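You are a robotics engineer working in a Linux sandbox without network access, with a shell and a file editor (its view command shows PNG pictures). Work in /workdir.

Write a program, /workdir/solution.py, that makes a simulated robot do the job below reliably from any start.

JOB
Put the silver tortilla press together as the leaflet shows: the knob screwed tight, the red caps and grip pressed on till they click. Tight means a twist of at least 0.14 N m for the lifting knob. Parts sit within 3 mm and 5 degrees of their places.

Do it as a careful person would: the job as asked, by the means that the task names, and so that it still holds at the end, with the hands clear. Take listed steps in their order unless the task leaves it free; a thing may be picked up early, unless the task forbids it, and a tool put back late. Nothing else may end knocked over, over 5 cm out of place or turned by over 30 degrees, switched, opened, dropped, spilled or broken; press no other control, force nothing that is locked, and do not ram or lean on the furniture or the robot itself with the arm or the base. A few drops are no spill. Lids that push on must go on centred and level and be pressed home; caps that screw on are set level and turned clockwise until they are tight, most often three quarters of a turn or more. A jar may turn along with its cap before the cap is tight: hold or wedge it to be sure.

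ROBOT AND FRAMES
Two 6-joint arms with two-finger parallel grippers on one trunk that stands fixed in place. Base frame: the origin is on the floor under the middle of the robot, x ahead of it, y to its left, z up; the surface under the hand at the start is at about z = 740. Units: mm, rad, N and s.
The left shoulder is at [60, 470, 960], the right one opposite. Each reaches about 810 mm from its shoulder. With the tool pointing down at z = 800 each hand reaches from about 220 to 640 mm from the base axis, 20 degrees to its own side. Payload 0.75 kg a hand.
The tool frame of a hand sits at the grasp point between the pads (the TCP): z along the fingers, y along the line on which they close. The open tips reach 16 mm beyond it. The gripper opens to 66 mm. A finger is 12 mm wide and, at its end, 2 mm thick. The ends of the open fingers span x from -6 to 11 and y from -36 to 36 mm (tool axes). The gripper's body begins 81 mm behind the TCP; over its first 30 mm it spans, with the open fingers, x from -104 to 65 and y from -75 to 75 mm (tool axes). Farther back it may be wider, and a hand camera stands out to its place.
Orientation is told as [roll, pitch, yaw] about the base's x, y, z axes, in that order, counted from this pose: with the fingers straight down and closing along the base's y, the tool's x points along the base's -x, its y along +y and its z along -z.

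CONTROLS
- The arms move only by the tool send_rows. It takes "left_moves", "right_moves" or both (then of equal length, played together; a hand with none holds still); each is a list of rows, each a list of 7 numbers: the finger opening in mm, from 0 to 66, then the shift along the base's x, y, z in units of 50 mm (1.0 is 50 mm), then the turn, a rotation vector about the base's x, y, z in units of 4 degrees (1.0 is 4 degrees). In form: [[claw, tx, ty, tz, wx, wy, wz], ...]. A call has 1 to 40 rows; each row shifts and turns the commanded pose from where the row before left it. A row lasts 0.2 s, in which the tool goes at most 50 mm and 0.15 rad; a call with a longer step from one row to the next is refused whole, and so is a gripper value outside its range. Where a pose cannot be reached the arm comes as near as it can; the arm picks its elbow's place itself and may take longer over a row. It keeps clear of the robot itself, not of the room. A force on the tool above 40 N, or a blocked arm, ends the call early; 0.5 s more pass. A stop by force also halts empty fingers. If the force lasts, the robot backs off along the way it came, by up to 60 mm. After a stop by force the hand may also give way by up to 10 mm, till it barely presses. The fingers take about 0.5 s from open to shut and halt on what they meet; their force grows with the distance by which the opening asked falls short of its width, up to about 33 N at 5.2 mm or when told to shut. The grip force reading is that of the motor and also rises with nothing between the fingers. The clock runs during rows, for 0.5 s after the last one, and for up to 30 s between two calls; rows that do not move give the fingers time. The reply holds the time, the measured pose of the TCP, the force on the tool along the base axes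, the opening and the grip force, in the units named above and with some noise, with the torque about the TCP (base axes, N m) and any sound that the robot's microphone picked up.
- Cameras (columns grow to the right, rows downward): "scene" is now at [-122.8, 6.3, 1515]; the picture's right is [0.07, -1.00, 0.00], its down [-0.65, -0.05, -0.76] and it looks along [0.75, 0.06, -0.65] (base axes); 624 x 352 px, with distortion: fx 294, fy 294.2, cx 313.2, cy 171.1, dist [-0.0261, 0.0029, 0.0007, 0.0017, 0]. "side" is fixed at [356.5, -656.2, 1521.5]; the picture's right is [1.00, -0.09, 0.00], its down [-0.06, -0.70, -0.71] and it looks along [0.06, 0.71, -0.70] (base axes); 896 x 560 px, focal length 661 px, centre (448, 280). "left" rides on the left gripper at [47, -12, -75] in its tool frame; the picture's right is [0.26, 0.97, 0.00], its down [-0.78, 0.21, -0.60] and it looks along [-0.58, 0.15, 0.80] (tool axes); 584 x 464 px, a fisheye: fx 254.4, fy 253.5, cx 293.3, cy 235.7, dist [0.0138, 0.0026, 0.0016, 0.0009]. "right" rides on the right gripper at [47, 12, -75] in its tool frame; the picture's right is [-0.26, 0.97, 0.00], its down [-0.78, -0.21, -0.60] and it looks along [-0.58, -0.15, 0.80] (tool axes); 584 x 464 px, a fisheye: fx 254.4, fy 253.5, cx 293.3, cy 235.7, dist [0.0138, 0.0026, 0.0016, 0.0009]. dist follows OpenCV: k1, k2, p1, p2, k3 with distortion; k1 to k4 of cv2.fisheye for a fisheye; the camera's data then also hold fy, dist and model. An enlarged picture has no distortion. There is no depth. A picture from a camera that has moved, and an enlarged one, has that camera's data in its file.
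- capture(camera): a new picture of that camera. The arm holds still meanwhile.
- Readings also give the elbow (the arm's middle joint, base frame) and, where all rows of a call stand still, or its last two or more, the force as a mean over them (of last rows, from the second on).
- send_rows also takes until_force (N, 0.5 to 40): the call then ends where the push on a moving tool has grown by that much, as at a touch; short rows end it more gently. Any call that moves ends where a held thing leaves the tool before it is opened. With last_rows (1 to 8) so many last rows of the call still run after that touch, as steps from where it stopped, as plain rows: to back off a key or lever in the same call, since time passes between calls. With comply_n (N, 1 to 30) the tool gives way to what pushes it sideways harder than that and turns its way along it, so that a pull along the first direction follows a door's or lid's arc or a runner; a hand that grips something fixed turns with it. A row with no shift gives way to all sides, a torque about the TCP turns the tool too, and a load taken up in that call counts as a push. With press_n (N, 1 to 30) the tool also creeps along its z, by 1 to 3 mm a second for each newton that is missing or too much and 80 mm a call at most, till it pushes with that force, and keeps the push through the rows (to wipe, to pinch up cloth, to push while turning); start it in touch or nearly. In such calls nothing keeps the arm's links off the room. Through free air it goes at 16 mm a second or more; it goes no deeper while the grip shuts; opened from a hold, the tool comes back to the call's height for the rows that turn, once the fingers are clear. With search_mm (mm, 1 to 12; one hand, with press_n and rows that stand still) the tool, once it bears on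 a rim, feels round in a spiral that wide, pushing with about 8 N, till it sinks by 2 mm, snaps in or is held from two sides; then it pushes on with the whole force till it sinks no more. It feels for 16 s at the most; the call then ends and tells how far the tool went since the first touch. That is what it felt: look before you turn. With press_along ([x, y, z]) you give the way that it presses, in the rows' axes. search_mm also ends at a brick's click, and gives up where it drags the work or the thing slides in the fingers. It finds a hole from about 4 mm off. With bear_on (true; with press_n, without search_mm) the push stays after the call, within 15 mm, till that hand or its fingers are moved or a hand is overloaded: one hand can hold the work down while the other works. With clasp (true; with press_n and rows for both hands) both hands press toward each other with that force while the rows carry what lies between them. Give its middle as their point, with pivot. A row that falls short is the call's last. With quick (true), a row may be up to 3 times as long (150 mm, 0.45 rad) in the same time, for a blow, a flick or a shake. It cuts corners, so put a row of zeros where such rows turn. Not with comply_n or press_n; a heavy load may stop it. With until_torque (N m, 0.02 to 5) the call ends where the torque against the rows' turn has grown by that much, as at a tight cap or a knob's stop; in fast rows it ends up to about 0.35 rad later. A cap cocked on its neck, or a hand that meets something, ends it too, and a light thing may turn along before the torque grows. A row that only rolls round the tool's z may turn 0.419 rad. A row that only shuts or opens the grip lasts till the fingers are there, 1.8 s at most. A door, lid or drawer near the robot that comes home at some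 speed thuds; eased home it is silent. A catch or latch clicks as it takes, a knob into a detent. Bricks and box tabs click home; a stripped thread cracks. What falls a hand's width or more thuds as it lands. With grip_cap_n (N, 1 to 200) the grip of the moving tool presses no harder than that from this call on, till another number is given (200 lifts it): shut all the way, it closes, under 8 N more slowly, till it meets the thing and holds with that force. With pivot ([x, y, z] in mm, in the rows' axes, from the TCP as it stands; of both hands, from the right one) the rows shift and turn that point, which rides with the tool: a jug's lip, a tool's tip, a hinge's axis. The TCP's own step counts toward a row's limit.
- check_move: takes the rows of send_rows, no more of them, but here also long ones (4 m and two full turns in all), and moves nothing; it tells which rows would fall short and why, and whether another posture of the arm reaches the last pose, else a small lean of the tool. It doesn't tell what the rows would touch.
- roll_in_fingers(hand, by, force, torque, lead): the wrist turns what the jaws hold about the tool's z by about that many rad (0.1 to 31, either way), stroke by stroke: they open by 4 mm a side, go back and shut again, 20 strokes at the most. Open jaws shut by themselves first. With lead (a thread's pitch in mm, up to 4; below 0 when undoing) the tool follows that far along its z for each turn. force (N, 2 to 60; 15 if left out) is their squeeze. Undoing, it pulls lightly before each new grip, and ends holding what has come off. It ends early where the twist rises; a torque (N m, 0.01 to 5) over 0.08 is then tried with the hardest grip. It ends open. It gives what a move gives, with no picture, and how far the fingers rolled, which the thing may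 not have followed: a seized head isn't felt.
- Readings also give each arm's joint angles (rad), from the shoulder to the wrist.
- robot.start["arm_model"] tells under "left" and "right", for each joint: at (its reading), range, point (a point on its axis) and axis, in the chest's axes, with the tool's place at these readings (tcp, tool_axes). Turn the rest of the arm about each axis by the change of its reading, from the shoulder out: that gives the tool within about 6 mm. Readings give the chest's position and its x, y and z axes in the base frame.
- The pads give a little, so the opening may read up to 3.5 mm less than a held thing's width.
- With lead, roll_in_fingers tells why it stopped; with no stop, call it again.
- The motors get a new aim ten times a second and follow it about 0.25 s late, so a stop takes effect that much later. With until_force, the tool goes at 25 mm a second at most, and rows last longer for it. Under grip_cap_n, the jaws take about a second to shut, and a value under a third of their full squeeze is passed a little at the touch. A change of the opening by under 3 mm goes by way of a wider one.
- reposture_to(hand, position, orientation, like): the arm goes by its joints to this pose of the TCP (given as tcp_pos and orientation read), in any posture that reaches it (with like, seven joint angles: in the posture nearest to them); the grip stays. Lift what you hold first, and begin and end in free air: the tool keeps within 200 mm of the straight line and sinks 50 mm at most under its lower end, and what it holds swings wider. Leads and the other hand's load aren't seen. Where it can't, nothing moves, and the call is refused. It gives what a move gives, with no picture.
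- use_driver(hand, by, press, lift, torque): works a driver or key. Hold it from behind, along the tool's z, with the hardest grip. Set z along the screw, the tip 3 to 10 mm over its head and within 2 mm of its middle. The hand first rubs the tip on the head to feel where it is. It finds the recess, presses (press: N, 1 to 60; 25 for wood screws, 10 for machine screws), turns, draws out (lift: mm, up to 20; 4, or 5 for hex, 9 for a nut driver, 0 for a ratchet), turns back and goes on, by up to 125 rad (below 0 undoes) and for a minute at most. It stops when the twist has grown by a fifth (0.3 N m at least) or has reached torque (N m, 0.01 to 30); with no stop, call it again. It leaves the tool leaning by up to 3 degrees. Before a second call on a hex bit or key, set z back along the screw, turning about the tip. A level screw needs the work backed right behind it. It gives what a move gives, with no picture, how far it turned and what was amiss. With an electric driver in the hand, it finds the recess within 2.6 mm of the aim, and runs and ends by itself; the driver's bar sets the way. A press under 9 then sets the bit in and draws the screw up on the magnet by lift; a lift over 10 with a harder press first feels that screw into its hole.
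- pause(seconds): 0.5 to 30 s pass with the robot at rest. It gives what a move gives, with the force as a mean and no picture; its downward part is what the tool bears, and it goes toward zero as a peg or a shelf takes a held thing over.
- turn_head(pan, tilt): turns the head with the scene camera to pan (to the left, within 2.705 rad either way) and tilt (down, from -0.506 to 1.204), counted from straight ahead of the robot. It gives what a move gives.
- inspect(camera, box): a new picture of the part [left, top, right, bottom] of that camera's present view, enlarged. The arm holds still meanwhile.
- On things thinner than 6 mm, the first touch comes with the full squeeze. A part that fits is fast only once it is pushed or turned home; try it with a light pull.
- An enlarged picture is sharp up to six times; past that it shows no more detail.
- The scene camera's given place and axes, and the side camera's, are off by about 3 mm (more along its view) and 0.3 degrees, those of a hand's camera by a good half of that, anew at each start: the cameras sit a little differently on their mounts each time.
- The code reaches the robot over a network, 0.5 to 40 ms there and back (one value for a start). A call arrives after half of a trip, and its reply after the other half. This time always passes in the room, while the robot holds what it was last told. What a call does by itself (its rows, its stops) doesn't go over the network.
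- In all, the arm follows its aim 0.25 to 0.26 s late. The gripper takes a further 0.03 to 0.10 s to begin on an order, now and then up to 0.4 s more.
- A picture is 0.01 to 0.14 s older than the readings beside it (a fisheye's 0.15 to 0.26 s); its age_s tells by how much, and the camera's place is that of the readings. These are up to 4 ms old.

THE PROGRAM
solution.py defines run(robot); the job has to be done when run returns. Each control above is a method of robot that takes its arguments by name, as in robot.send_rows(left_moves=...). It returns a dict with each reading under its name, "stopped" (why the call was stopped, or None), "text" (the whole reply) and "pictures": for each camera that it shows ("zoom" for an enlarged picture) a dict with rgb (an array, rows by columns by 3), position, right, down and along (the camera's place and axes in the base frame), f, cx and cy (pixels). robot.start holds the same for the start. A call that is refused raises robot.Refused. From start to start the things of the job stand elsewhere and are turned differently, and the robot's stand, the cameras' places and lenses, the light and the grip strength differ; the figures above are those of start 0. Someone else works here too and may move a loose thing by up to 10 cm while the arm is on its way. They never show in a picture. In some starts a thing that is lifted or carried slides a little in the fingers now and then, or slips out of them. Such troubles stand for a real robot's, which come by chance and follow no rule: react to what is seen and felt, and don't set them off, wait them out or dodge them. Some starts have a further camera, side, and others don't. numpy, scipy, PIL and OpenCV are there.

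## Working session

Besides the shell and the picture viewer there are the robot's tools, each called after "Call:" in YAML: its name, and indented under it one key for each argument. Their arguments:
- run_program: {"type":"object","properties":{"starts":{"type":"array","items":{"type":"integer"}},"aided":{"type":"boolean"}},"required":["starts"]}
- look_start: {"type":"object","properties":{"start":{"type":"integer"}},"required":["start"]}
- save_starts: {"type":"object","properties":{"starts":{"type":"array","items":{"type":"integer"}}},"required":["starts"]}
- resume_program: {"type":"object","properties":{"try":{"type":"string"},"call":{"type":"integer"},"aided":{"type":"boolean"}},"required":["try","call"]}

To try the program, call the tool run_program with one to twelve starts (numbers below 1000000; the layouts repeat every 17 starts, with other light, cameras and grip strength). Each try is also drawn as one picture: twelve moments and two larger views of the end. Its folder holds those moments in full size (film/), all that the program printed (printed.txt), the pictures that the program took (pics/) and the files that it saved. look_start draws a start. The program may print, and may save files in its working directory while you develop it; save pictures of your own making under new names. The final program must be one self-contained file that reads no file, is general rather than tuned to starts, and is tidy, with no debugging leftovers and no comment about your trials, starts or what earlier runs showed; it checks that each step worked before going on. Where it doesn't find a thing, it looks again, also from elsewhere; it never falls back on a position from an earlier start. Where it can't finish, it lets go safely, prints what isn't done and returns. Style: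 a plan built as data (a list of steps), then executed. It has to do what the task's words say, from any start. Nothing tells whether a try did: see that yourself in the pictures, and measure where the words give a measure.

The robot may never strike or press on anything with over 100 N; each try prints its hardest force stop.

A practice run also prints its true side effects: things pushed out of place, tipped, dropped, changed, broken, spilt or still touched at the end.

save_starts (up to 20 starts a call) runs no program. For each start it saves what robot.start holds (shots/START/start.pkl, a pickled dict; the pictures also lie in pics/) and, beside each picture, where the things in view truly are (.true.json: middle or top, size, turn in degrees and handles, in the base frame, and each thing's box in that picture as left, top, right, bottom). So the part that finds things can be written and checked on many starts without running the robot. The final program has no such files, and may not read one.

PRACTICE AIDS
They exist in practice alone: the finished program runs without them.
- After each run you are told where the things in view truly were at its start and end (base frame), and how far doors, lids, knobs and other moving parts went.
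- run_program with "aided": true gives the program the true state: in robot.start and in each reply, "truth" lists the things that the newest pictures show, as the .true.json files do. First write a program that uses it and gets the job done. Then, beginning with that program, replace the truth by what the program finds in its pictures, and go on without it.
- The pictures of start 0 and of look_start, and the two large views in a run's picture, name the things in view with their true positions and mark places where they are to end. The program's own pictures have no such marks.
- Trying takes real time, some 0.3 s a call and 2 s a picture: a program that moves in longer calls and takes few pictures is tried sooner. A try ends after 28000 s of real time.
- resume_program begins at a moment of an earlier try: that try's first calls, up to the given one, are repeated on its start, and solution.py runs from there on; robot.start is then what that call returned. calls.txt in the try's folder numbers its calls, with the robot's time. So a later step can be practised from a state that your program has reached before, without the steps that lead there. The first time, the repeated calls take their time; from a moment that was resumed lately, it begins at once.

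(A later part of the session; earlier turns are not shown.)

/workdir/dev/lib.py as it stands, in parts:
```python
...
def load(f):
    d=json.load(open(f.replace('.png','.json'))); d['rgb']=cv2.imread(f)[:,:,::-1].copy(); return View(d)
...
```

```bash
cd /workdir && cat src/k_room.py src/k_hand.py src/k_grasp.py
```

```text
def balls(xs, ys, zs, r):
    """Spheres (x, y, z, r) that fill a box."""
    def spread(a, b):
        return np.linspace(a + r, b - r, int(np.ceil((b - a - 2 * r) / (1.4 * r) + 0.9))) if b - a > 2 * r else [(a + b) / 2]
    return [(x, y, z, r) for x in spread(*xs) for y in spread(*ys) for z in spread(*zs)]


def finger_balls():
    found = []
    for z, r in ((15.5, 1.5), (11, 2), (5, 2.7), (-2, 3.6), (-11, 4.8), (-22, 6.2), (-35, 7.8), (-50, 10), (-66, 12)):
        s = min((17 - z) / 67, 1)
        found += balls((-4.5 - 24.5 * s, 6 + 22 * s), (r + 5.7 * s,) * 2, (z, z), r)
    return np.array(found)


FINGER = finger_balls()
PALM = np.array(balls((-24, 34), (-77, 77), (-102, -76), 13) + balls((-110, -65), (-23, 23), (-146, -99), 12)
                + [(0, 0, z, 34) for z in (-130, -165, -200)] + [(-48, 0, -122, 18)])


class Thing(Frame):
    """A part of the job or a piece of the room, at its pose in the room, in a hand or on another part."""

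    def __init__(self, name, solid, T=np.eye(4), parent=None):
        super().__init__(T, parent=parent, solid=solid)
        self.name = name

    def attach(self, parent, T=None):
        self.T = T if T is not None else self.world if parent is None else inv(parent.world) @ self.world
        self.parent = parent

    def rides_on(self, frame):
        return self.parent is frame or (isinstance(self.parent, Thing) and self.parent.rides_on(frame))


def gap_to(spheres, obstacles, enough=60.0):
    """The least distance between the spheres and the (inverse pose, solid) obstacles."""
    gap = enough
    for back, solid in obstacles:
        p = apply(back, spheres[:, :3])
        near = np.maximum(solid.low - p, p - solid.high).max(1) < gap + spheres[:, 3]
        if near.any():
            gap = min(gap, (-solid.depth(p[near]) - spheres[near, 3]).min())
    return gap


def gap_between(a, b):
    return (cdist(a[:, :3], b[:, :3]) - a[:, 3:] - b[:, 3]).min()


class Room:
    """Everything that the hands must keep clear of."""

    def __init__(self):
        self.fixed = [Thing('table', block((0, 1200), (-1500, 1500), (600, TABLE))),
                      Thing('platform', block((-400, 186), (-900, 900), (600, 840)))]
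        self.parts = []

    def set_board(self, T):
        """T: the middle of the board at floor level, y along its length. The rest of the bench is laid out by it."""
        self.board = Thing('board', block((-165, 165), (-390, 390), (TABLE - 20, BOARD_TOP)), T)
        leaflet = Solid(300.0).prism((-200, 200), [(-185, TABLE), (-375, TABLE), (-375, 1030), (-350, 1030)], T=turn(90))
        sockets = Solid(300.0)
        for x in (-125, -65):
            sockets.rod((x, -350, 0), Z, (BOARD_TOP, 798), 10)
        self.fixed[2:] = [self.board] + [Thing(name, solid, np.eye(4), self.board) for name, solid in (
            ('leaflet', leaflet.done()), ('sockets', sockets.done()), ('wall', block((-800, 600), (585, 900), (0, 2000))),
            ('back wall', block((380, 900), (-2000, 900), (0, 2000))), ('jars', block((-155, -65), (-620, -460), (TABLE, 815))),
            ('boxes', block((-400, 200), (-1200, -615), (TABLE, 900))))]

    def obstacles(self, *without):
        """All but the given things and what rides on them."""
        return [(inv(t.world), t.solid) for t in self.fixed + self.parts
                if not any(t is w or t.rides_on(w) for w in without)]

    def floor(self, p):
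        """The height of the board or the table under a point."""
        x, y, _ = apply(inv(self.board.world), p)
        return BOARD_TOP if abs(x) < 165 and abs(y) < 390 else TABLE
class Trouble(Exception):
    """A step did not go as planned."""


class Hand(Arm):
    """An arm in the room: where its fingers truly are, what they hold, and how to move without touching things."""

    def __init__(self, robot, side, reply, room):
        self.wrist = Frame(np.eye(4))
        self.tool = Frame(np.eye(4), parent=self.wrist)
        self.fingers = [Frame(np.eye(4), parent=self.tool, solid=finger_solid(k)) for k in (1, -1)]
        self.palm = Frame(np.eye(4), parent=self.tool, solid=palm_solid())
        self.forearm = Frame(np.eye(4), solid=Solid(50.0).rod((0, 0, 0), Z, (-30, FOREARM + 30), 42).done())
        super().__init__(robot, side, reply)
        self.room, self.other, self.held = room, None, None
        self.doubt = vec(4.0, 0.05)
        self.mount = inv(self.T) @ View(reply['pictures'][side]).T
        self.home = self.posture(pose(rot(Z * 0.9 * self.chain.sign) @ DOWN, (270, -450 * self.chain.sign, 1040)))

    def read(self, reply):
        super().read(reply)
        self.wrist.T = self.T
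        elbow, _, axes, _ = self.chain.links(self.q)
        self.forearm.T = pose(axes, elbow)
        for finger, k in zip(self.fingers, (1, -1)):
            finger.T = pose(None, k * self.width / 2 * Y)

    @property
    def now(self):
        return self.tool.world

    def where(self, q):
        return self.chain.forward(q) @ self.tool.T

    def posture(self, T, margin=0.04):
        """The posture for a true pose of the tool, the wrist well bent; None if there is none."""
        T = T @ inv(self.tool.T)
        if self.chain.stretch(T) < 601:
            return next((q for q in self.chain.solve(T, margin) if q[4] > 0.22), None)

    def spheres(self, q, opening=None, load=None):
        """The arm, the hand and its load (points in the tool's frame) as spheres in the room."""
        elbow, wrist, _, T = self.chain.links(q)
        finger = FINGER + (0, (self.width if opening is None else opening) / 2, 0, 0)
        local = [finger, finger * (1, -1, 1, 1), PALM, [(*self.mount[:3, 3], 15)]]
        local = np.vstack(local + ([] if load is None else [load]))
        local[:, :3] = apply(T @ self.tool.T, local[:, :3])
        return np.vstack([local, np.c_[np.linspace(wrist, elbow, 7), np.full(7, 40)]])

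    def load(self):
        """What is held, as small spheres in the tool's frame."""
        if self.held is not None:
            p = self.held.solid.edges[:, :3]
            p = p[::len(p) // 90 + 1]
            return np.c_[apply(self.held.T, p), np.ones(len(p))]

    def route(self, goal, margin=28.0):
        """Postures by which the arm gets to the goal clear of everything."""
        obstacles, other, load = self.room.obstacles(self.tool, self.other.tool), self.other.body(), self.load()

        def gap(q):
            s = self.spheres(q, max(self.width, self.claw), load)
            return min(gap_to(s, obstacles), gap_between(s, other) - 15)

        def span(a, b):
            return norm((b - a) * (600, 600, 450, 160, 220, 110))

        ends = [(q, min(gap(q), margin) - 4) for q in (self.q, goal)]

        def free(a, b):
            s, whole = 0.0, span(a, b) + 1e-6
            while s < whole:
                q = a + (b - a) * s / whole
                spare = gap(q) - min([margin] + [g + 0.12 * span(q, end) for end, g in ends])
                if spare < 0:
                    return False
                s += max(12.0, spare)
            return True

        lifts = [vec(0, -0.16, 0, 0, 0.16, 0), vec(0, -0.32, 0.05, 0, 0.27, 0), vec(0, -0.55, 0.35, 0, 0.2, 0)]
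        ways = [[]] + [[q + up] for q in (self.q, goal, (self.q + goal) / 2) for up in lifts]
        ways += [[self.q + a, goal + b] for a in lifts for b in lifts]
        ways += [[self.q + a, self.home, goal + a] for a in lifts]
        noise = np.random.default_rng(0).normal(size=(150, 2, 6)) * (0.3, 0.2, 0.3, 0.4, 0.3, 0.5)
        ways = sorted(ways, key=lambda w: sum(map(span, [self.q] + w, w + [goal])))
        ways += [[self.q + lifts[1] + a, goal + lifts[1] + b] for a, b in noise]
        for way in ways:
            way = [np.clip(q, LIMITS[:, 0] + (0.05, 0.05, 0.05, 0.05, 2.1, 0.05), LIMITS[:, 1] - 0.05) for q in way]
            if all(map(free, [self.q] + way, way + [goal])):
                return way + [goal]

    def shapes(self):
        return self.fingers + [self.palm, self.forearm]

    def body(self):
        return self.spheres(self.q, load=self.load())

    def go(self, q, within=4.0):
        """Travels to a posture."""
        way = self.route(q)
        if way is None:
            raise Trouble(f'no free way for the {self.side} hand')
        if not self.follow(self.sweep(way)):
            raise Trouble(f'the {self.side} hand was stopped on its way: {self.reply["stopped"]}')
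        self.settle(q, within)

    def slide(self, T, step=15.0, within=None, **options):
        """Moves the tool straight to a true pose; tells whether nothing stopped it."""
        path = self.line(T @ inv(self.tool.T), step, 0.008 * step + 0.02)
        if path is None:
            raise Trouble(f'the {self.side} hand cannot follow a straight way')
        done = self.follow(path, **options)
        if done and within:
            self.settle(path[-1], within)
        return done

    def shot(self, around=None, size=None):
        """A picture of the hand's camera with its frame; enlarged if a point and a size in mm are given."""
        if around is None:
            view = self.view = View(self.robot.capture(camera=self.side)['pictures'][self.side])
        else:
            q = apply(inv(self.now @ self.mount), around)
            half = int(np.clip(0.5 * size * self.view.f[0] / norm(q), 40, 150))
            u, v = np.clip(self.view.pixels(q), half, (self.view.width - half, self.view.height - half)).astype(int)
            box = [int(u - half), int(v - half), int(u + half), int(v + half)]
            view = View(self.robot.inspect(camera=self.side, box=box)['pictures']['zoom'])
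        return view, Frame(inv(self.T) @ view.T, parent=self.tool)
PINCH = vec(0.7, 0, 11)


def grasp(point, approach, closing):
    """The tool's pose on a part, with the pads pinching it at the point."""
    R = tool_frame(approach, closing)
    return pose(R, point - R @ PINCH)


def lean(degrees, toward):
    return np.sin(np.radians(degrees)) * toward - np.cos(np.radians(degrees)) * Z


def round_grasps(height, angles):
    return [grasp(height * Z, lean(a, X), Y) for a in angles]


class Kind:
    """A sort of part: its shape, the turns that leave it the same, and how it can be held."""

    def __init__(self, solid, width, grasps, axis=Z, folds=1):
        self.solid, self.width, self.grasps = solid, width, grasps
        self.turns = [pose(rot(axis * 2 * np.pi * k / folds)) for k in range(folds)]
        p = solid.edges[:, :3]
        self.points = p[::len(p) // 90 + 1]


def make_kinds():
    leans = [0, 15, -15, 30, -30, 40, -40, 50, -50, 58, -58]
    slants = [0] + [k * a for a in (20, 30, 40, 48, 60, 75, 90, 115, 135, 150) for k in (1, -1)]
    return {
        'base': Kind(base_solid(), 26, [grasp(vec(0, -FORK, 52), lean(a, X), k * Y) for a in leans[:5] for k in (1, -1)]),
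        'lower': Kind(lower_solid(), 12.1, [grasp(vec(97, 0, 15), lean(a, Y), k * X) for a in leans[:9] for k in (1, -1)], Z, 2),
        'upper': Kind(upper_solid(), 11.6, [grasp(vec(0, 12, 22), lean(a, Y), k * X) for a in leans for k in (1, -1)]),
        'lever': Kind(lever_solid(), 13.8, [grasp(vec(0, 85, -1), lean(a, Y), k * X) for a in leans for k in (1, -1)], Y, 2),
        'pin': Kind(pin_solid(), 21.8, round_grasps(71, slants), Z, 24),
        'cap': Kind(cap_solid(), 21.8, round_grasps(11, slants), Z, 24),
        'grip': Kind(grip_solid(), 24, round_grasps(48, slants), Z, 24),
        'knob': Kind(knob_solid(), 29.6, round_grasps(19, slants), Z, 24)}


def back(T, distance):
    return shifted(T, -distance * T[:3, 2])


def stance(hand, poses, opening, obstacles, load=None):
    """The cost of passing through the tool poses, or None if one is out of reach or touches something."""
    postures = []
    for T in poses:
        postures.append(hand.posture(T))
        if postures[-1] is None or np.abs(postures[-1] - postures[0]).max() > 1.2:
            return None
    gap = min(gap_to(hand.spheres(q, opening, load), obstacles, 12.0) for q in postures)
    if gap < 0.5:
        return None
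    q, stretch = np.array(postures), max(hand.chain.stretch(T) for T in poses)
    return (max(0, stretch - 560) / 30) ** 2 + 6 * max(0, 0.55 - q[:, 4].min()) + 2 / (gap + 1) \
        + 3 * max(0, np.abs(q[:, [3, 5]]).max() - 2.5) + 0.1 * np.abs(q[0, 3]) + 0.03 * np.abs(q[0, 5])
```

```bash
cd /workdir && cat dev/h.py dev/ops.py dev/e9.py
```

```text
import pickle
LOG=[]
np.set_printoptions(precision=2, suppress=True, linewidth=200)
def log(*a):
    LOG.append(tuple({k:v for k,v in x.items() if k not in('pictures','truth','arm_model')} if isinstance(x,dict) else x for x in a))
def dump(): pickle.dump(LOG,open('log.pkl','wb'))
def err(T, C):
    return np.r_[T[:3,3]-C[:3,3], np.degrees(rotvec(T[:3,:3]@C[:3,:3].T))]
def six(T): return np.r_[T[:3,3],np.degrees(rotvec(T[:3,:3]))]
def tilted(head,tilt,roll=0): return rot(Z*head)@rot(Y*-tilt)@DOWN@rot(Z*roll)
NPIC=[0]
def show(shots,bodies,blockers=(),tag=''):
    cols=((0,255,255),(0,255,0),(255,0,255),(255,255,0),(0,128,255))
    for v,cam in shots:
        im=v.rgb[:,:,::-1].copy()
        for i,b in enumerate(bodies):
            q=visible_edges(v,cam,b,list(bodies)+list(blockers))[0]
            for u in v.pixels(q): cv2.circle(im,(int(round(u[0]*16)),int(round(u[1]*16))),9,cols[i%len(cols)],-1,cv2.LINE_AA,4)
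        cv2.putText(im,f'{NPIC[0]} {tag} '+' '.join(f'{b.score:.2f}' for b in bodies),(4,14),0,0.5,(0,255,255),1)
        cv2.imwrite(f'o{NPIC[0]:03d}.jpg',im); NPIC[0]+=1
def from_truth(room,truth):
    names={'press base':('base',base_solid),'lower press plate':('lower',lower_solid),'upper press plate':('upper',upper_solid),'press lever':('lever',lever_solid),'pivot pin':('pin',pin_solid),'pin cap':('cap',cap_solid),'lever grip':('grip',grip_solid),'lifting knob':('knob',knob_solid)}
    seen=set(); P={}
    for t in truth:
        key=(t['name'],tuple(t['centre']))
        if key in seen: continue
        seen.add(key)
        if t['name']=='blue parts board': room.set_board(pose(rot(Z*np.radians(t['yaw']+90)),(*t['centre'][:2],0)))
        if t['name'] not in names: continue
        n,f=names[t['name']]; s=f(); R=rot(Z*np.radians(t['yaw']))
        if n=='lever': R=rot(Z*np.radians(t['yaw']))
        if n in('cap','knob') and t.get('tilt',0)>170: R=rot(X*np.pi)
        T=pose(R,vec(*t['centre'])-R@s.centre)
        th=Thing(n,s,T); room.parts.append(th); P.setdefault(n,[]).append(th)
    return P
def loosen(f,spread):
    f.start=f.T.copy(); f.spread=None if spread is None else np.repeat(spread,6//len(spread)).astype(float)
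def see(hands,bodies,reach=8,tag='',zoom=None,finest=0.25):
    """bodies: {thing:spread}"""
    shots=[h.shot() for h in hands]
    room=hands[0].room
    for t in room.parts: loosen(t,bodies.get(t))
    for h in (hands[0],hands[0].other): loosen(h.tool,h.doubt if h in hands else None)
    bl=[t for t in room.parts if t not in bodies]+hands[0].fingers+hands[0].other.fingers
    fit(shots,list(bodies),bl,reach,finest)
    if zoom is not None:
        shots+=[h.shot(*zoom) for h in hands]
        for t in bodies: pass
        fit(shots,list(bodies),bl,1.0,0.15)
    for h in hands: h.doubt=vec(2.0,0.015)
    show(shots,list(bodies),bl,tag)
    print(NPIC[0]-1,tag,' | '.join(f'{t.name} {t.score:.2f} {t.moved()[:3]}{np.degrees(t.moved()[3:])}' for t in bodies if t.spread is not None),'E',*[six(h.tool.T) for h in hands])
    return shots
def setup(robot):
    s=robot.start; room=Room()
    L,R=Hand(robot,'left',s,room),Hand(robot,'right',s,room); L.other,R.other=R,L
    return room,L,R
def st(h,tag=''): print(tag,'pos',h.now[:3,3].round(1),'F',h.force,'w',h.width,h.reply['stopped'] or '', h.reply.get('sound') or '')
KINDS=make_kinds()
RESTING=(3,3,1,.012,.012,.04); HELD=(2.5,1.5,2.5,.04,.12,.04)
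def look(hands,things,reach=8,tag='',zoom=None,still=(),spread={}):
    room=hands[0].room; both=(hands[0],hands[0].other)
    shots=[h.shot() for h in hands]
    if zoom is not None: shots+=[h.shot(*zoom) for h in hands]
    for h in both: loosen(h.tool,h.doubt if h in hands else None)
    fr=[]
    for t in things:
        holder=next((h for h in both if h.held is t),None)
        if holder: A,s=holder.now@pose(None,PINCH),HELD
        elif t.parent is not None: A,s=t.world,(1,1,1,.01,.01,.01)
        else: A,s=pose(None,apply(t.world,t.solid.centre)),RESTING
        f=Frame(A if t.parent is None else inv(t.parent.world)@A,spread.get(t,s),t.parent); t.attach(f); fr.append(f)
    bodies=list(things)+list(still)
    bl=[t for t in room.parts if t not in bodies]+both[0].shapes()+both[1].shapes()
    fit(shots,bodies,bl,reach,0.25 if zoom is None else 0.15)
    show(shots,bodies,bl,tag)
    for t,f in zip(things,fr): t.attach(f.parent)
    for h in hands: h.doubt=vec(2.0,0.015)
    print(NPIC[0]-1,tag,' | '.join(f'{t.name} {t.score:.2f} {f.moved()[:3].round(1)}{np.degrees(f.moved()[3:]).round(1)}' for t,f in zip(things,fr)),'E',*[six(h.tool.T).round(1) for h in hands])
def best_pick(h,t,G):
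    k=KINDS[t.name]; obs=h.room.obstacles(h.tool,h.other.tool); c=[]
    for S in k.turns:
        T=t.world@S@G; v=stance(h,[T,back(T,50),shifted(T,Z*(70 if t.name=='pin' else 40))],k.width+22,obs)
        if v is not None: c.append((v,S))
    return min(c,key=lambda x:x[0]) if c else None
def best_place(h,t,G,goal,d):
    k=KINDS[t.name]; obs=h.room.obstacles(h.tool,h.other.tool,t); c=[]
    for S in k.turns:
        T=goal@S@G; v=stance(h,[T,shifted(T,d),back(T,45)],k.width+12,obs)
        if v is not None: c.append((v,S))
    return min(c,key=lambda x:x[0]) if c else None
def choose(hands,t,goal,d,only=None):
    c=[]
    for h in hands:
        for i,G in enumerate(KINDS[t.name].grasps):
            if only is not None and i not in only: continue
            a=best_pick(h,t,G); b=a and best_place(h,t,G,goal,d)
            if b: c.append((a[0]+b[0],h,i,a[1]@G,inv(a[1])@b[1]@np.eye(4),b[1]@inv(a[1])))
    c.sort(key=lambda x:x[0]); print(t.name,[(round(x[0],2),x[1].side[0],x[2]) for x in c[:6]])
    return c[0][1],c[0][3],c[0][5]
def pick(h,t,G):
    k=KINDS[t.name]; h.claw=min(66,k.width+26)
    h.go(h.posture(back(t.world@G,50))); look([h],[t],8,'pre')
    h.slide(back(t.world@G,22),within=1.5); look([h],[t],3,'near')
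    h.slide(t.world@G,10,within=1); st(h,'at'); print(err(h.now,t.world@G))
    h.grip(0); st(h,'shut'); t.attach(h.tool,inv(G)); h.held=t
    h.slide(shifted(h.now,Z*(70 if t.name=='pin' else 45)),10,within=3); st(h,'lifted')
    look([h],[t],5,'held')
def aim(h,goal): return goal@inv(h.held.T)
def release(h,parent=None,T=None):
    t=h.held; h.grip(KINDS[t.name].width+14); t.attach(parent,T); h.held=None
    h.slide(back(h.now,45),15)
SEAT={'lower':pose(None,(0,0,26)),'upper':pose(None,(0,-0.4,31.6)),'lever':pose(None,(0,-FORK,PIVOT_Z))}
def lay_on(h,t,base,S,others=()):
    goal=lambda dz: base.world@pose(None,(0,0,dz))@SEAT[t.name]@S
    h.go(h.posture(aim(h,goal(55)))); look([h],[t,base],6,'over',still=others)
    h.slide(aim(h,goal(24 if t.name!='lower' else 12)),10,within=1); look([h],[t,base],2.5,'close',still=others)
    print('err',six(inv(goal(0))@t.world))
    return goal
def save_state(room,L,R):
    idx={id(t):i for i,t in enumerate(room.parts)}
    d=dict(board=room.board.T,parts=[(t.name,t.T,None if t.parent is None else idx.get(id(t.parent),'left' if t.parent is L.tool else 'right')) for t in room.parts],
      hands=[(h.tool.T,h.mount,h.aim,h.heading,h.claw) for h in (L,R)])
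    n=NCALL[0]; pickle.dump(d,open(f'state{n}.pkl','wb')); print('STATE',n)
NCALL=[0]
class Counted:
    def __init__(s,r): s.r=r; s.start=r.start; s.Refused=r.Refused
    def __getattr__(s,n):
        f=getattr(s.r,n)
        def g(**k): NCALL[0]+=1; return f(**k)
        return g
def restore(robot,d):
    room=Room(); room.set_board(d['board']); s=dict(robot.start)
    if 'left_tcp_pos' not in s: s=robot.pause(seconds=0.5)
    s['pictures']={k:dict(rgb=np.zeros((2,2,3)),right=X,down=Y,along=Z,position=X,f=1,cx=0,cy=0) for k in('left','right')}
    L,R=Hand(robot,'left',s,room),Hand(robot,'right',s,room); L.other,R.other=R,L
    for h,v in zip((L,R),d['hands']): h.tool.T,h.mount,h.aim,h.heading,h.claw=v; h.doubt=vec(2,.015)
    room.parts=[Thing(n,KINDS[n].solid,T) for n,T,_ in d['parts']]; P={}
    for t,(n,_,p) in zip(room.parts,d['parts']):
        P.setdefault(n,[]).append(t)
        if p in('left','right'): h=L if p=='left' else R; t.parent=h.tool; h.held=t
        elif p is not None: t.parent=room.parts[p]
    return room,L,R,P
def run(robot):
    try: main(Counted(robot))
    finally: dump()

def witness(h,point,prefer,poses,opening=66):
    """h goes where it sees the point from about the preferred direction, clear of the other hand at its poses."""
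    o=h.other; busy=np.vstack([o.spheres(o.posture(T),load=None) for T in poses]); full=np.vstack([o.spheres(o.posture(T),load=o.load()) for T in poses])
    obs=h.room.obstacles(h.tool,o.tool); c=[]
    for head in np.arange(18)*np.pi/9:
        toward=rot(Z*head)@X
        for tilt in (15,35,55):
            for roll in range(4):
                for dist in (75,120,170):
                    R=tool_frame(lean(tilt,toward),np.cross(Z,toward))@rot(Z*roll*np.pi/2); T=pose(R,point-R@vec(0,0,dist))
                    eye=(T@h.mount)[:3,3]; c.append((3*(1-unit(eye-point)@unit(prefer))+dist/200,T,eye))
    c.sort(key=lambda x:x[0]); best=None
    for v,T,eye in c:
        if best and v>best[0]: break
        q=h.posture(T)
        if q is None: continue
        sight=np.c_[np.linspace(eye,point+25*unit(eye-point),10),np.linspace(0,12,10)]
        if gap_between(sight,busy)<0: continue
        s=h.spheres(q,opening)
        if gap_between(s,full)<35 or gap_to(s,obs)<22: continue
        v+=0.3*stance(h,[T],opening,[])
        if best is None or v<best[0]: best=v,q,eye
    print('witness',round(best[0],2),unit(best[2]-point),norm(best[2]-point))
    h.claw=opening; h.go(best[1],10)
def drag(h,base,goal):
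    room=h.room
    c=[(stance(h,[base.world@G,back(base.world@G,50)],50,[]),stance(h,[goal@G],50,[]),G) for G in KINDS['base'].grasps[:2]]
    G=min([x for x in c if x[0] is not None and x[1] is not None],key=lambda x:x[0]+x[1])[2]
    t=base; h.claw=56
    h.go(h.posture(back(t.world@G,70))); look([h],[t],8,'pre',spread={t:(5,5,1,.03,.03,.04)})
    h.slide(t.world@G,10,within=1); h.grip(0)
    A=base.world; base.attach(h.tool); h.held=base; n=int(norm(goal[:3,3]-A[:3,3])/45)+1
    for k in list(range(1,n+1))+[n]:
        s=k/n; w=rotvec(goal[:3,:3]@A[:3,:3].T); p=A[:3,3]+(goal[:3,3]-A[:3,3])*(s,s**1.6,0)
        T=pose(rot(w*s)@A[:3,:3],p)@G; T[2,3]=room.floor(T[:3,3]+X*55)+63
        h.slide(T,10)
    st(h,'dragged'); h.grip(56); t.attach(None); h.held=None; h.slide(back(h.now,70))
    t.T=pose(goal[:3,:3],(*t.T[:2,3],740))
    look([h],[t],10,'after',spread={t:(6,6,.5,.005,.005,.08)}); print(six(base.world))
def main(robot):
    room,L,R,P=restore(robot,STATE); base=P['base'][0]; base.T[:3,3]=(344,28,746)
    t=P['lower'][0]; h,G,S=choose([L],t,base.world@SEAT['lower'],Z*55); pick(h,t,G)
    goal=lambda dz: base.world@pose(None,(0,0,dz))@SEAT[t.name]@S
    witness(R,apply(base.world,(70,0,30)),vec(0,-1,1),[aim(h,goal(d)) for d in(0,55)])
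    h.go(h.posture(aim(h,goal(55)))); look([L,R],[t,base],6,'over')
    h.slide(aim(h,goal(10)),10,within=1); look([L,R],[t,base],2.5,'close'); print('err',six(inv(goal(0))@t.world))
    h.slide(aim(h,goal(7)),5,within=0.8); h.slide(aim(h,goal(-4)),3,touching=True); st(h,'down')
    release(h,base); look([L,R],[t,base],3,'after',spread={t:(3,.03)}); print('lower',six(t.T)); h.go(h.home)
    t=P['upper'][0]; h,G,S=choose([R],t,base.world@SEAT['upper'],Z*55); pick(h,t,G)
    witness(L,apply(base.world,(0,110,50)),vec(0.6,0.2,1),[aim(h,goal(d)) for d in(0,55)])
    h.go(h.posture(aim(h,goal(55)))); look([L,R],[t,base],6,'over',still=P['lower'])
    h.slide(aim(h,goal(26)),10,within=1); look([L,R],[t,base],2.5,'close',still=P['lower']); print('err',six(inv(goal(0))@t.world))
    save_state(room,L,R)
    h.slide(aim(h,goal(23)),5,within=0.6)
    look([L],[t,base],2,'down',still=P['lower']); print('err',six(inv(goal(0))@t.world))
    h.slide(aim(h,goal(-5)),3,touching=True); st(h,'down')
    look([L,R],[t,base],4,'down',still=P['lower']); print('err',six(inv(goal(0))@t.world))
    release(h,base); look([L,R],[t,base],3,'after',spread={t:(3,.03)}); print('upper',six(t.T)); h.go(h.home); L.go(L.home)
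    save_state(room,L,R)
```

View /workdir/start0/pics/000_side.png

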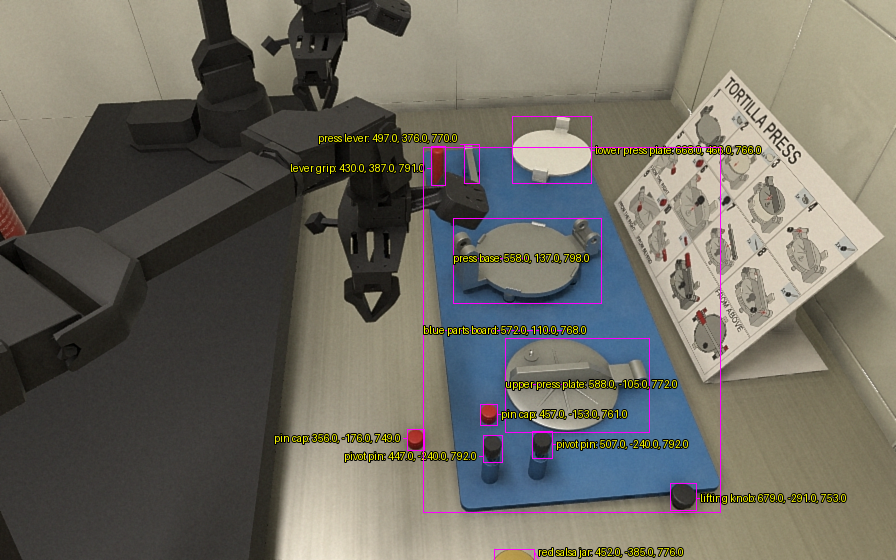

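```bash
cd /workdir && cat dev/top.py dev/lib.py dev/mont.py dev/lg.py; ls runs pics; python3 -c "
import json
for t in json.load(open('shots/0/pics/000_side.true.json')) if isinstance(json.load(open('shots/0/pics/000_side.true.json')),list) else json.load(open('shots/0/pics/000_side.true.json'))['things']: print(t)
" 2>&1 | head -40
```

```text
import os; os.environ['MODS']='k_geom k_cam k_solid k_fit k_parts'
exec(open('dev/lib.py').read())
S={'press base':base_solid(),'lower press plate':lower_solid(),'upper press plate':upper_solid(),'press lever':lever_solid()}
k=0.36; ims=[]
def px(p): p=np.atleast_2d(p); return np.c_[(680-p[:,1])*k,(830-p[:,0])*k].astype(int)
for s in range(17):
    im=np.full((int(680*k),int(1130*k),3),255,np.uint8); T=truth(s)
    pins=sorted(t['centre'] for t in T if t['name']=='pivot pin'); bx,by=pins[0][0]+125,pins[0][1]+350
    cv2.rectangle(im,tuple(px([bx-165,by-390])[0]),tuple(px([bx+165,by+390])[0]),(255,225,200),-1)
    cv2.rectangle(im,tuple(px([100,700])[0]),tuple(px([182,-700])[0]),(90,90,90),-1)
    for y in (470,-470):
        for r in (600,740): cv2.circle(im,tuple(px([60,y])[0]),int(r*k),(180,180,180),1)
    for t in T:
        n=t['name']; c=vec(*t['centre'])
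        if n in S:
            R=rot(Z*np.radians(t['yaw'])); p=(S[n].edges[:,:3]-S[n].centre)@R.T+c
            for u in px(p): cv2.circle(im,tuple(u),0,{'press base':(0,0,0),'lower press plate':(0,160,0)}.get(n,(200,0,0)),-1)
            if n=='press base': cv2.circle(im,tuple(px(c+R@vec(0,-110,0))[0]),5,(0,0,0),-1)
        elif n in('pin cap','lever grip','lifting knob','pivot pin') or 'jar' in n:
            col={'pin cap':(0,0,255),'lever grip':(255,0,255),'lifting knob':(0,0,0),'pivot pin':(0,140,255)}.get(n,(0,200,200))
            cv2.circle(im,tuple(px(c)[0]),9 if 'jar' in n else 4,col,-1 if t.get('tilt',0)<20 or n=='pivot pin' else 1)
    cv2.putText(im,str(s),(3,18),0,0.6,(0,0,255),2); ims.append(np.pad(im,((0,2),(0,2),(0,0))))
ims+= [ims[0]*0]*3
save([np.hstack(ims[i:i+4]) for i in range(0,20,4)])
import json,glob,pickle,sys,os
for _f in os.environ.get('MODS','k_geom k_cam k_solid k_fit').split():
    exec(compile(open(f'/workdir/src/{_f}.py').read(),_f,'exec'))
def load(f):
    d=json.load(open(f.replace('.png','.json'))); d['rgb']=cv2.imread(f)[:,:,::-1].copy(); return View(d)
def zooms(run): return sorted(glob.glob(f'/workdir/runs/{run}/pics/*zoom.png'))
def truth(s):
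    th={}
    for f in glob.glob(f'/workdir/shots/{s}/pics/*.true.json'):
        for t in json.load(open(f))['things']:
            if 'yaw' in t: th[(t['name'],tuple(t['centre']))]=t
    return [th[k] for k in sorted(th)]
def plane_img(v,T,o,a,b,ra,rb,s=4,grid=10):
    A,B=np.meshgrid(np.arange(ra[0],ra[1],1/s),np.arange(rb[1],rb[0],-1/s))
    P=apply(T,np.array(o)+A[...,None]*a+B[...,None]*b)
    im=v.sample(v.rgb,v.project(P))[:,:,::-1].copy()
    for x in range(int(np.ceil(ra[0]/grid))*grid,int(ra[1]),grid):
        for y in range(int(np.ceil(rb[0]/grid))*grid,int(rb[1]),grid):
            cv2.circle(im,(int((x-ra[0])*s),int((rb[1]-y)*s)),1,(0,255,255),-1)
        if x%(2*grid)==0: cv2.putText(im,str(x),(int((x-ra[0])*s)-8,10),0,0.35,(0,255,255),1)
    for y in range(int(np.ceil(rb[0]/grid))*grid,int(rb[1]),grid):
        if y%(2*grid)==0: cv2.putText(im,str(y),(0,int((rb[1]-y)*s)+3),0,0.35,(0,255,255),1)
    return im
def save(ims,name='a',axis=0):
    if axis==0:
        W=max(i.shape[1] for i in ims); im=np.vstack([np.pad(i,((0,2),(0,W-i.shape[1]),(0,0))) for i in ims])
    else:
        H=max(i.shape[0] for i in ims); im=np.hstack([np.pad(i,((0,H-i.shape[0]),(0,2),(0,0))) for i in ims])
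    cv2.imwrite(f'/workdir/pics/{name}.png',im); return im
def overlay(v,cam,bodies,blockers=(),k=1.0,crop=False,cols=((0,255,255),(0,255,0),(255,0,255),(255,255,0),(0,128,255))):
    im=cv2.resize(v.rgb[:,:,::-1],None,fx=k,fy=k,interpolation=cv2.INTER_CUBIC); al=[]
    for i,b in enumerate(bodies):
        q=visible_edges(v,cam,b,list(bodies)+list(blockers))[0]
        if len(q):
            uv=(v.pixels(q)+0.5)*k-0.5; al.append(uv)
            for u in uv: cv2.circle(im,(int(round(u[0]*16)),int(round(u[1]*16))),14,cols[i%len(cols)],-1,cv2.LINE_AA,4)
    if crop and al:
        uv=np.vstack(al); a=np.maximum(uv.min(0)-25,0).astype(int); b=(uv.max(0)+25).astype(int); im=im[a[1]:b[1],a[0]:b[0]]
    return im
def fitparams(build,P,free,items,reaches=(2,1,0.6,0.4,0.3,0.25,0.25),sig=1.5):
    """items: list of (view,camFrame,bodyFrame[,blockers]); shared shape parameters."""
    P=dict(P); P0=dict(P)
    for reach in reaches:
        S=build(**P); Ss=[]
        for k in free:
            S2=build(**{**P,k:P[k]+1e-3}); assert S2.every.shape==S.every.shape,k
            S2.edges=S2.every[S.keep]; Ss.append(S2)
        frames=list(dict.fromkeys(f for it in items for x in it[1:3] for f in x.loose()))
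        n=6*len(frames); data=[]
        for it in items:
            v,c,b=it[:3]; b.solid=S; bl=list(it[3]) if len(it)>3 else []
            m=Match(v,c,b,[b]+bl,reach)
            if not len(m.local): continue
            eye=apply(inv(b.world),c.world[:3,3]); e=S.outline(eye)
            from scipy.spatial import cKDTree
            idx=cKDTree(e[:,:3]).query(m.local)[1]
            D=np.stack([(S2.outline(eye)[idx,:3]-e[idx,:3])/1e-3 for S2 in Ss],-1); D[np.abs(D)>20]=0
            data.append((m,D))
        for _ in range(5):
            pr=np.concatenate([np.maximum(f.spread,1e-5) for f in frames]+[np.full(len(free),sig)])**-2.
            H=np.diag(pr); g=-pr*np.concatenate([f.moved() for f in frames]+[[P[k]-P0[k] for k in free]])
            for m,D in data:
                gap,trust,slope,sigma,_=m.pull(reach)
                J=np.hstack([m.rows(slope,frames),np.einsum('nc,nck->nk',slope@(inv(m.camera.world)@m.body.world)[:3,:3],D)])
                w=trust/(2*sigma)**2; H+=(J.T*w)@J; g+=(J.T*w)@gap
            d=np.linalg.solve(H,g)
            for f,x in zip(frames,d[:n].reshape(-1,6)): f.T=f.T@pose(rot(x[3:]),x[:3])
            for k,x in zip(free,d[n:]): P[k]+=x
            for m,D in data: m.local=m.local+D@d[n:]
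    sd=np.sqrt(np.diag(np.linalg.inv(H)))[n:]
    print('  '.join(f'{k}={P[k]:.2f}({s:.2f})' for k,s in zip(free,sd)))
    S=build(**P)
    for it in items: it[2].solid=S
    return P
def tpose(t,dz=None):
    return pose(rot(Z*np.radians(t['yaw'])),(t['centre'][0],t['centre'][1],t['foot_top_z'][0]))
import cv2,sys,numpy as np
def mont(files,out,cols=2,w=896,label=True):
    ims=[]
    for f in files:
        i=cv2.imread(f) if isinstance(f,str) else f
        i=cv2.resize(i,(w,int(w*i.shape[0]/i.shape[1])),interpolation=cv2.INTER_AREA if i.shape[1]>w else cv2.INTER_CUBIC)
        if label and isinstance(f,str): cv2.putText(i,'/'.join(f.split('/')[-3:]).replace('pics/',''),(4,14),0,0.45,(0,255,255),1)
        ims.append(i)
    H=max(i.shape[0] for i in ims)
    ims=[np.pad(i,((0,H-i.shape[0]),(0,0),(0,0))) for i in ims]
    while len(ims)%cols: ims.append(ims[0]*0)
    cv2.imwrite(out,np.vstack([np.hstack(ims[k:k+cols]) for k in range(0,len(ims),cols)]))
if __name__=='__main__':
    mont(sys.argv[3:],'/workdir/pics/a.png',int(sys.argv[1]),int(sys.argv[2]))
import os; os.environ['MODS']='k_geom k_kin'
exec(open('/workdir/dev/lib.py').read())
np.set_printoptions(precision=1,suppress=True,linewidth=200)
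L=pickle.load(open(f'/workdir/runs/{sys.argv[1]}/log.pkl','rb')); a,b=float(sys.argv[2]),float(sys.argv[3]); on=False
for l in L:
    if l[0]=='send':
        r=l[4]; s=l[1]; on=a<=r['clock']<=b
        if on: print(r['clock'],s[0],l[2],l[3] or '',r[s+'_tcp_pos'],'F',r[s+'_contact_force'],'M',r[s+'_wrist_torque'],r[s+'_gripper_width'],[x[:150] for x in r['text'].split('\n') if not x.startswith(('left_','right_','chest','head pan','clock')) and 'allow a turn' not in x], np.round(r[s+'_joint angles'],3).tolist() if len(sys.argv)>4 else '')
    elif l[0]=='follow' and on and len(sys.argv)>4:
        c=Chain(l[1]); f=lambda q:c.forward(q)[:3,3]; print('     want',f(l[3]),'aim',f(l[6]))
pics:
a.png
sc0.png
sc1.png

runs:
002_start0
003_start0
004_start1
004_start11
004_start13
004_start3
004_start4
004_start8
004_start9
005_start1
006_start1
007_start1
008_start1
008_start9
009_start1
010_start6
011_start0
012_start0
013_start0
014_start0
015_start0
016_start0
017_start0
018_start0
{'name': 'press base', 'centre': [558.0, 137.0, 798.0], 'size': [172.0, 246.0, 93.0], 'yaw': -74.0, 'tilt': 0, 'foot_top_z': [752.0, 845.0], 'box': [453, 218, 601, 303]}
{'name': 'lower press plate', 'centre': [668.0, 466.0, 766.0], 'size': [206.0, 160.0, 28.0], 'yaw': -115.0, 'tilt': 0, 'foot_top_z': [752.0, 780.0], 'box': [512, 116, 591, 183]}
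{'name': 'upper press plate', 'centre': [588.0, -105.0, 772.0], 'size': [160.0, 201.0, 40.0], 'yaw': -90.0, 'tilt': 0, 'foot_top_z': [752.0, 792.0], 'box': [505, 338, 649, 432]}
{'name': 'press lever', 'centre': [497.0, 376.0, 770.0], 'size': [16.0, 22.0, 211.0], 'yaw': -180.0, 'tilt': 90, 'foot_top_z': [759.0, 781.0], 'box': [464, 144, 479, 183]}
{'name': 'pivot pin', 'centre': [447.0, -240.0, 792.0], 'size': [22.0, 22.0, 80.0], 'yaw': -90.0, 'tilt': 180, 'foot_top_z': [752.0, 832.0], 'box': [483, 435, 502, 462]}
{'name': 'pivot pin', 'centre': [507.0, -240.0, 792.0], 'size': [22.0, 22.0, 80.0], 'yaw': -90.0, 'tilt': 180, 'foot_top_z': [752.0, 832.0], 'box': [532, 431, 552, 458]}
{'name': 'pin cap', 'centre': [356.0, -176.0, 749.0], 'size': [22.0, 22.0, 18.0], 'yaw': 55.0, 'tilt': 0, 'foot_top_z': [740.0, 758.0], 'box': [407, 429, 424, 450]}
{'name': 'pin cap', 'centre': [457.0, -153.0, 761.0], 'size': [22.0, 22.0, 18.0], 'yaw': -89.0, 'tilt': 0, 'foot_top_z': [752.0, 770.0], 'box': [480, 404, 497, 425]}
{'name': 'lever grip', 'centre': [430.0, 387.0, 791.0], 'size': [25.0, 25.0, 78.0], 'yaw': -92.0, 'tilt': 0, 'foot_top_z': [752.0, 830.0], 'box': [431, 146, 445, 185]}
{'name': 'lifting knob', 'centre': [679.0, -291.0, 753.0], 'size': [30.0, 30.0, 27.0], 'yaw': 86.0, 'tilt': 0, 'foot_top_z': [740.0, 767.0], 'box': [670, 483, 696, 510]}
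{'name': 'red salsa jar', 'centre': [452.0, -385.0, 776.0], 'size': [54.0, 54.0, 72.0], 'yaw': -100.0, 'tilt': 0, 'foot_top_z': [740.0, 812.0], 'box': [494, 549, 534, 560]}
{'name': 'green salsa jar', 'centre': [472.0, -475.0, 776.0], 'size': [54.0, 54.0, 72.0], 'yaw': -98.0, 'tilt': 0, 'foot_top_z': [740.0, 812.0]}
{'name': 'blue parts board', 'centre': [572.0, 110.0, 768.0], 'size': [780.0, 330.0, 57.0], 'yaw': -90.0, 'tilt': 0, 'foot_top_z': [740.0, 797.0], 'box': [423, 147, 720, 512]}
```

```bash
cd /workdir && python3 dev/top.py && python3 -c "
import cv2; print(cv2.imread('pics/a.png').shape)"
```

```text
(1240, 1632, 3)
```

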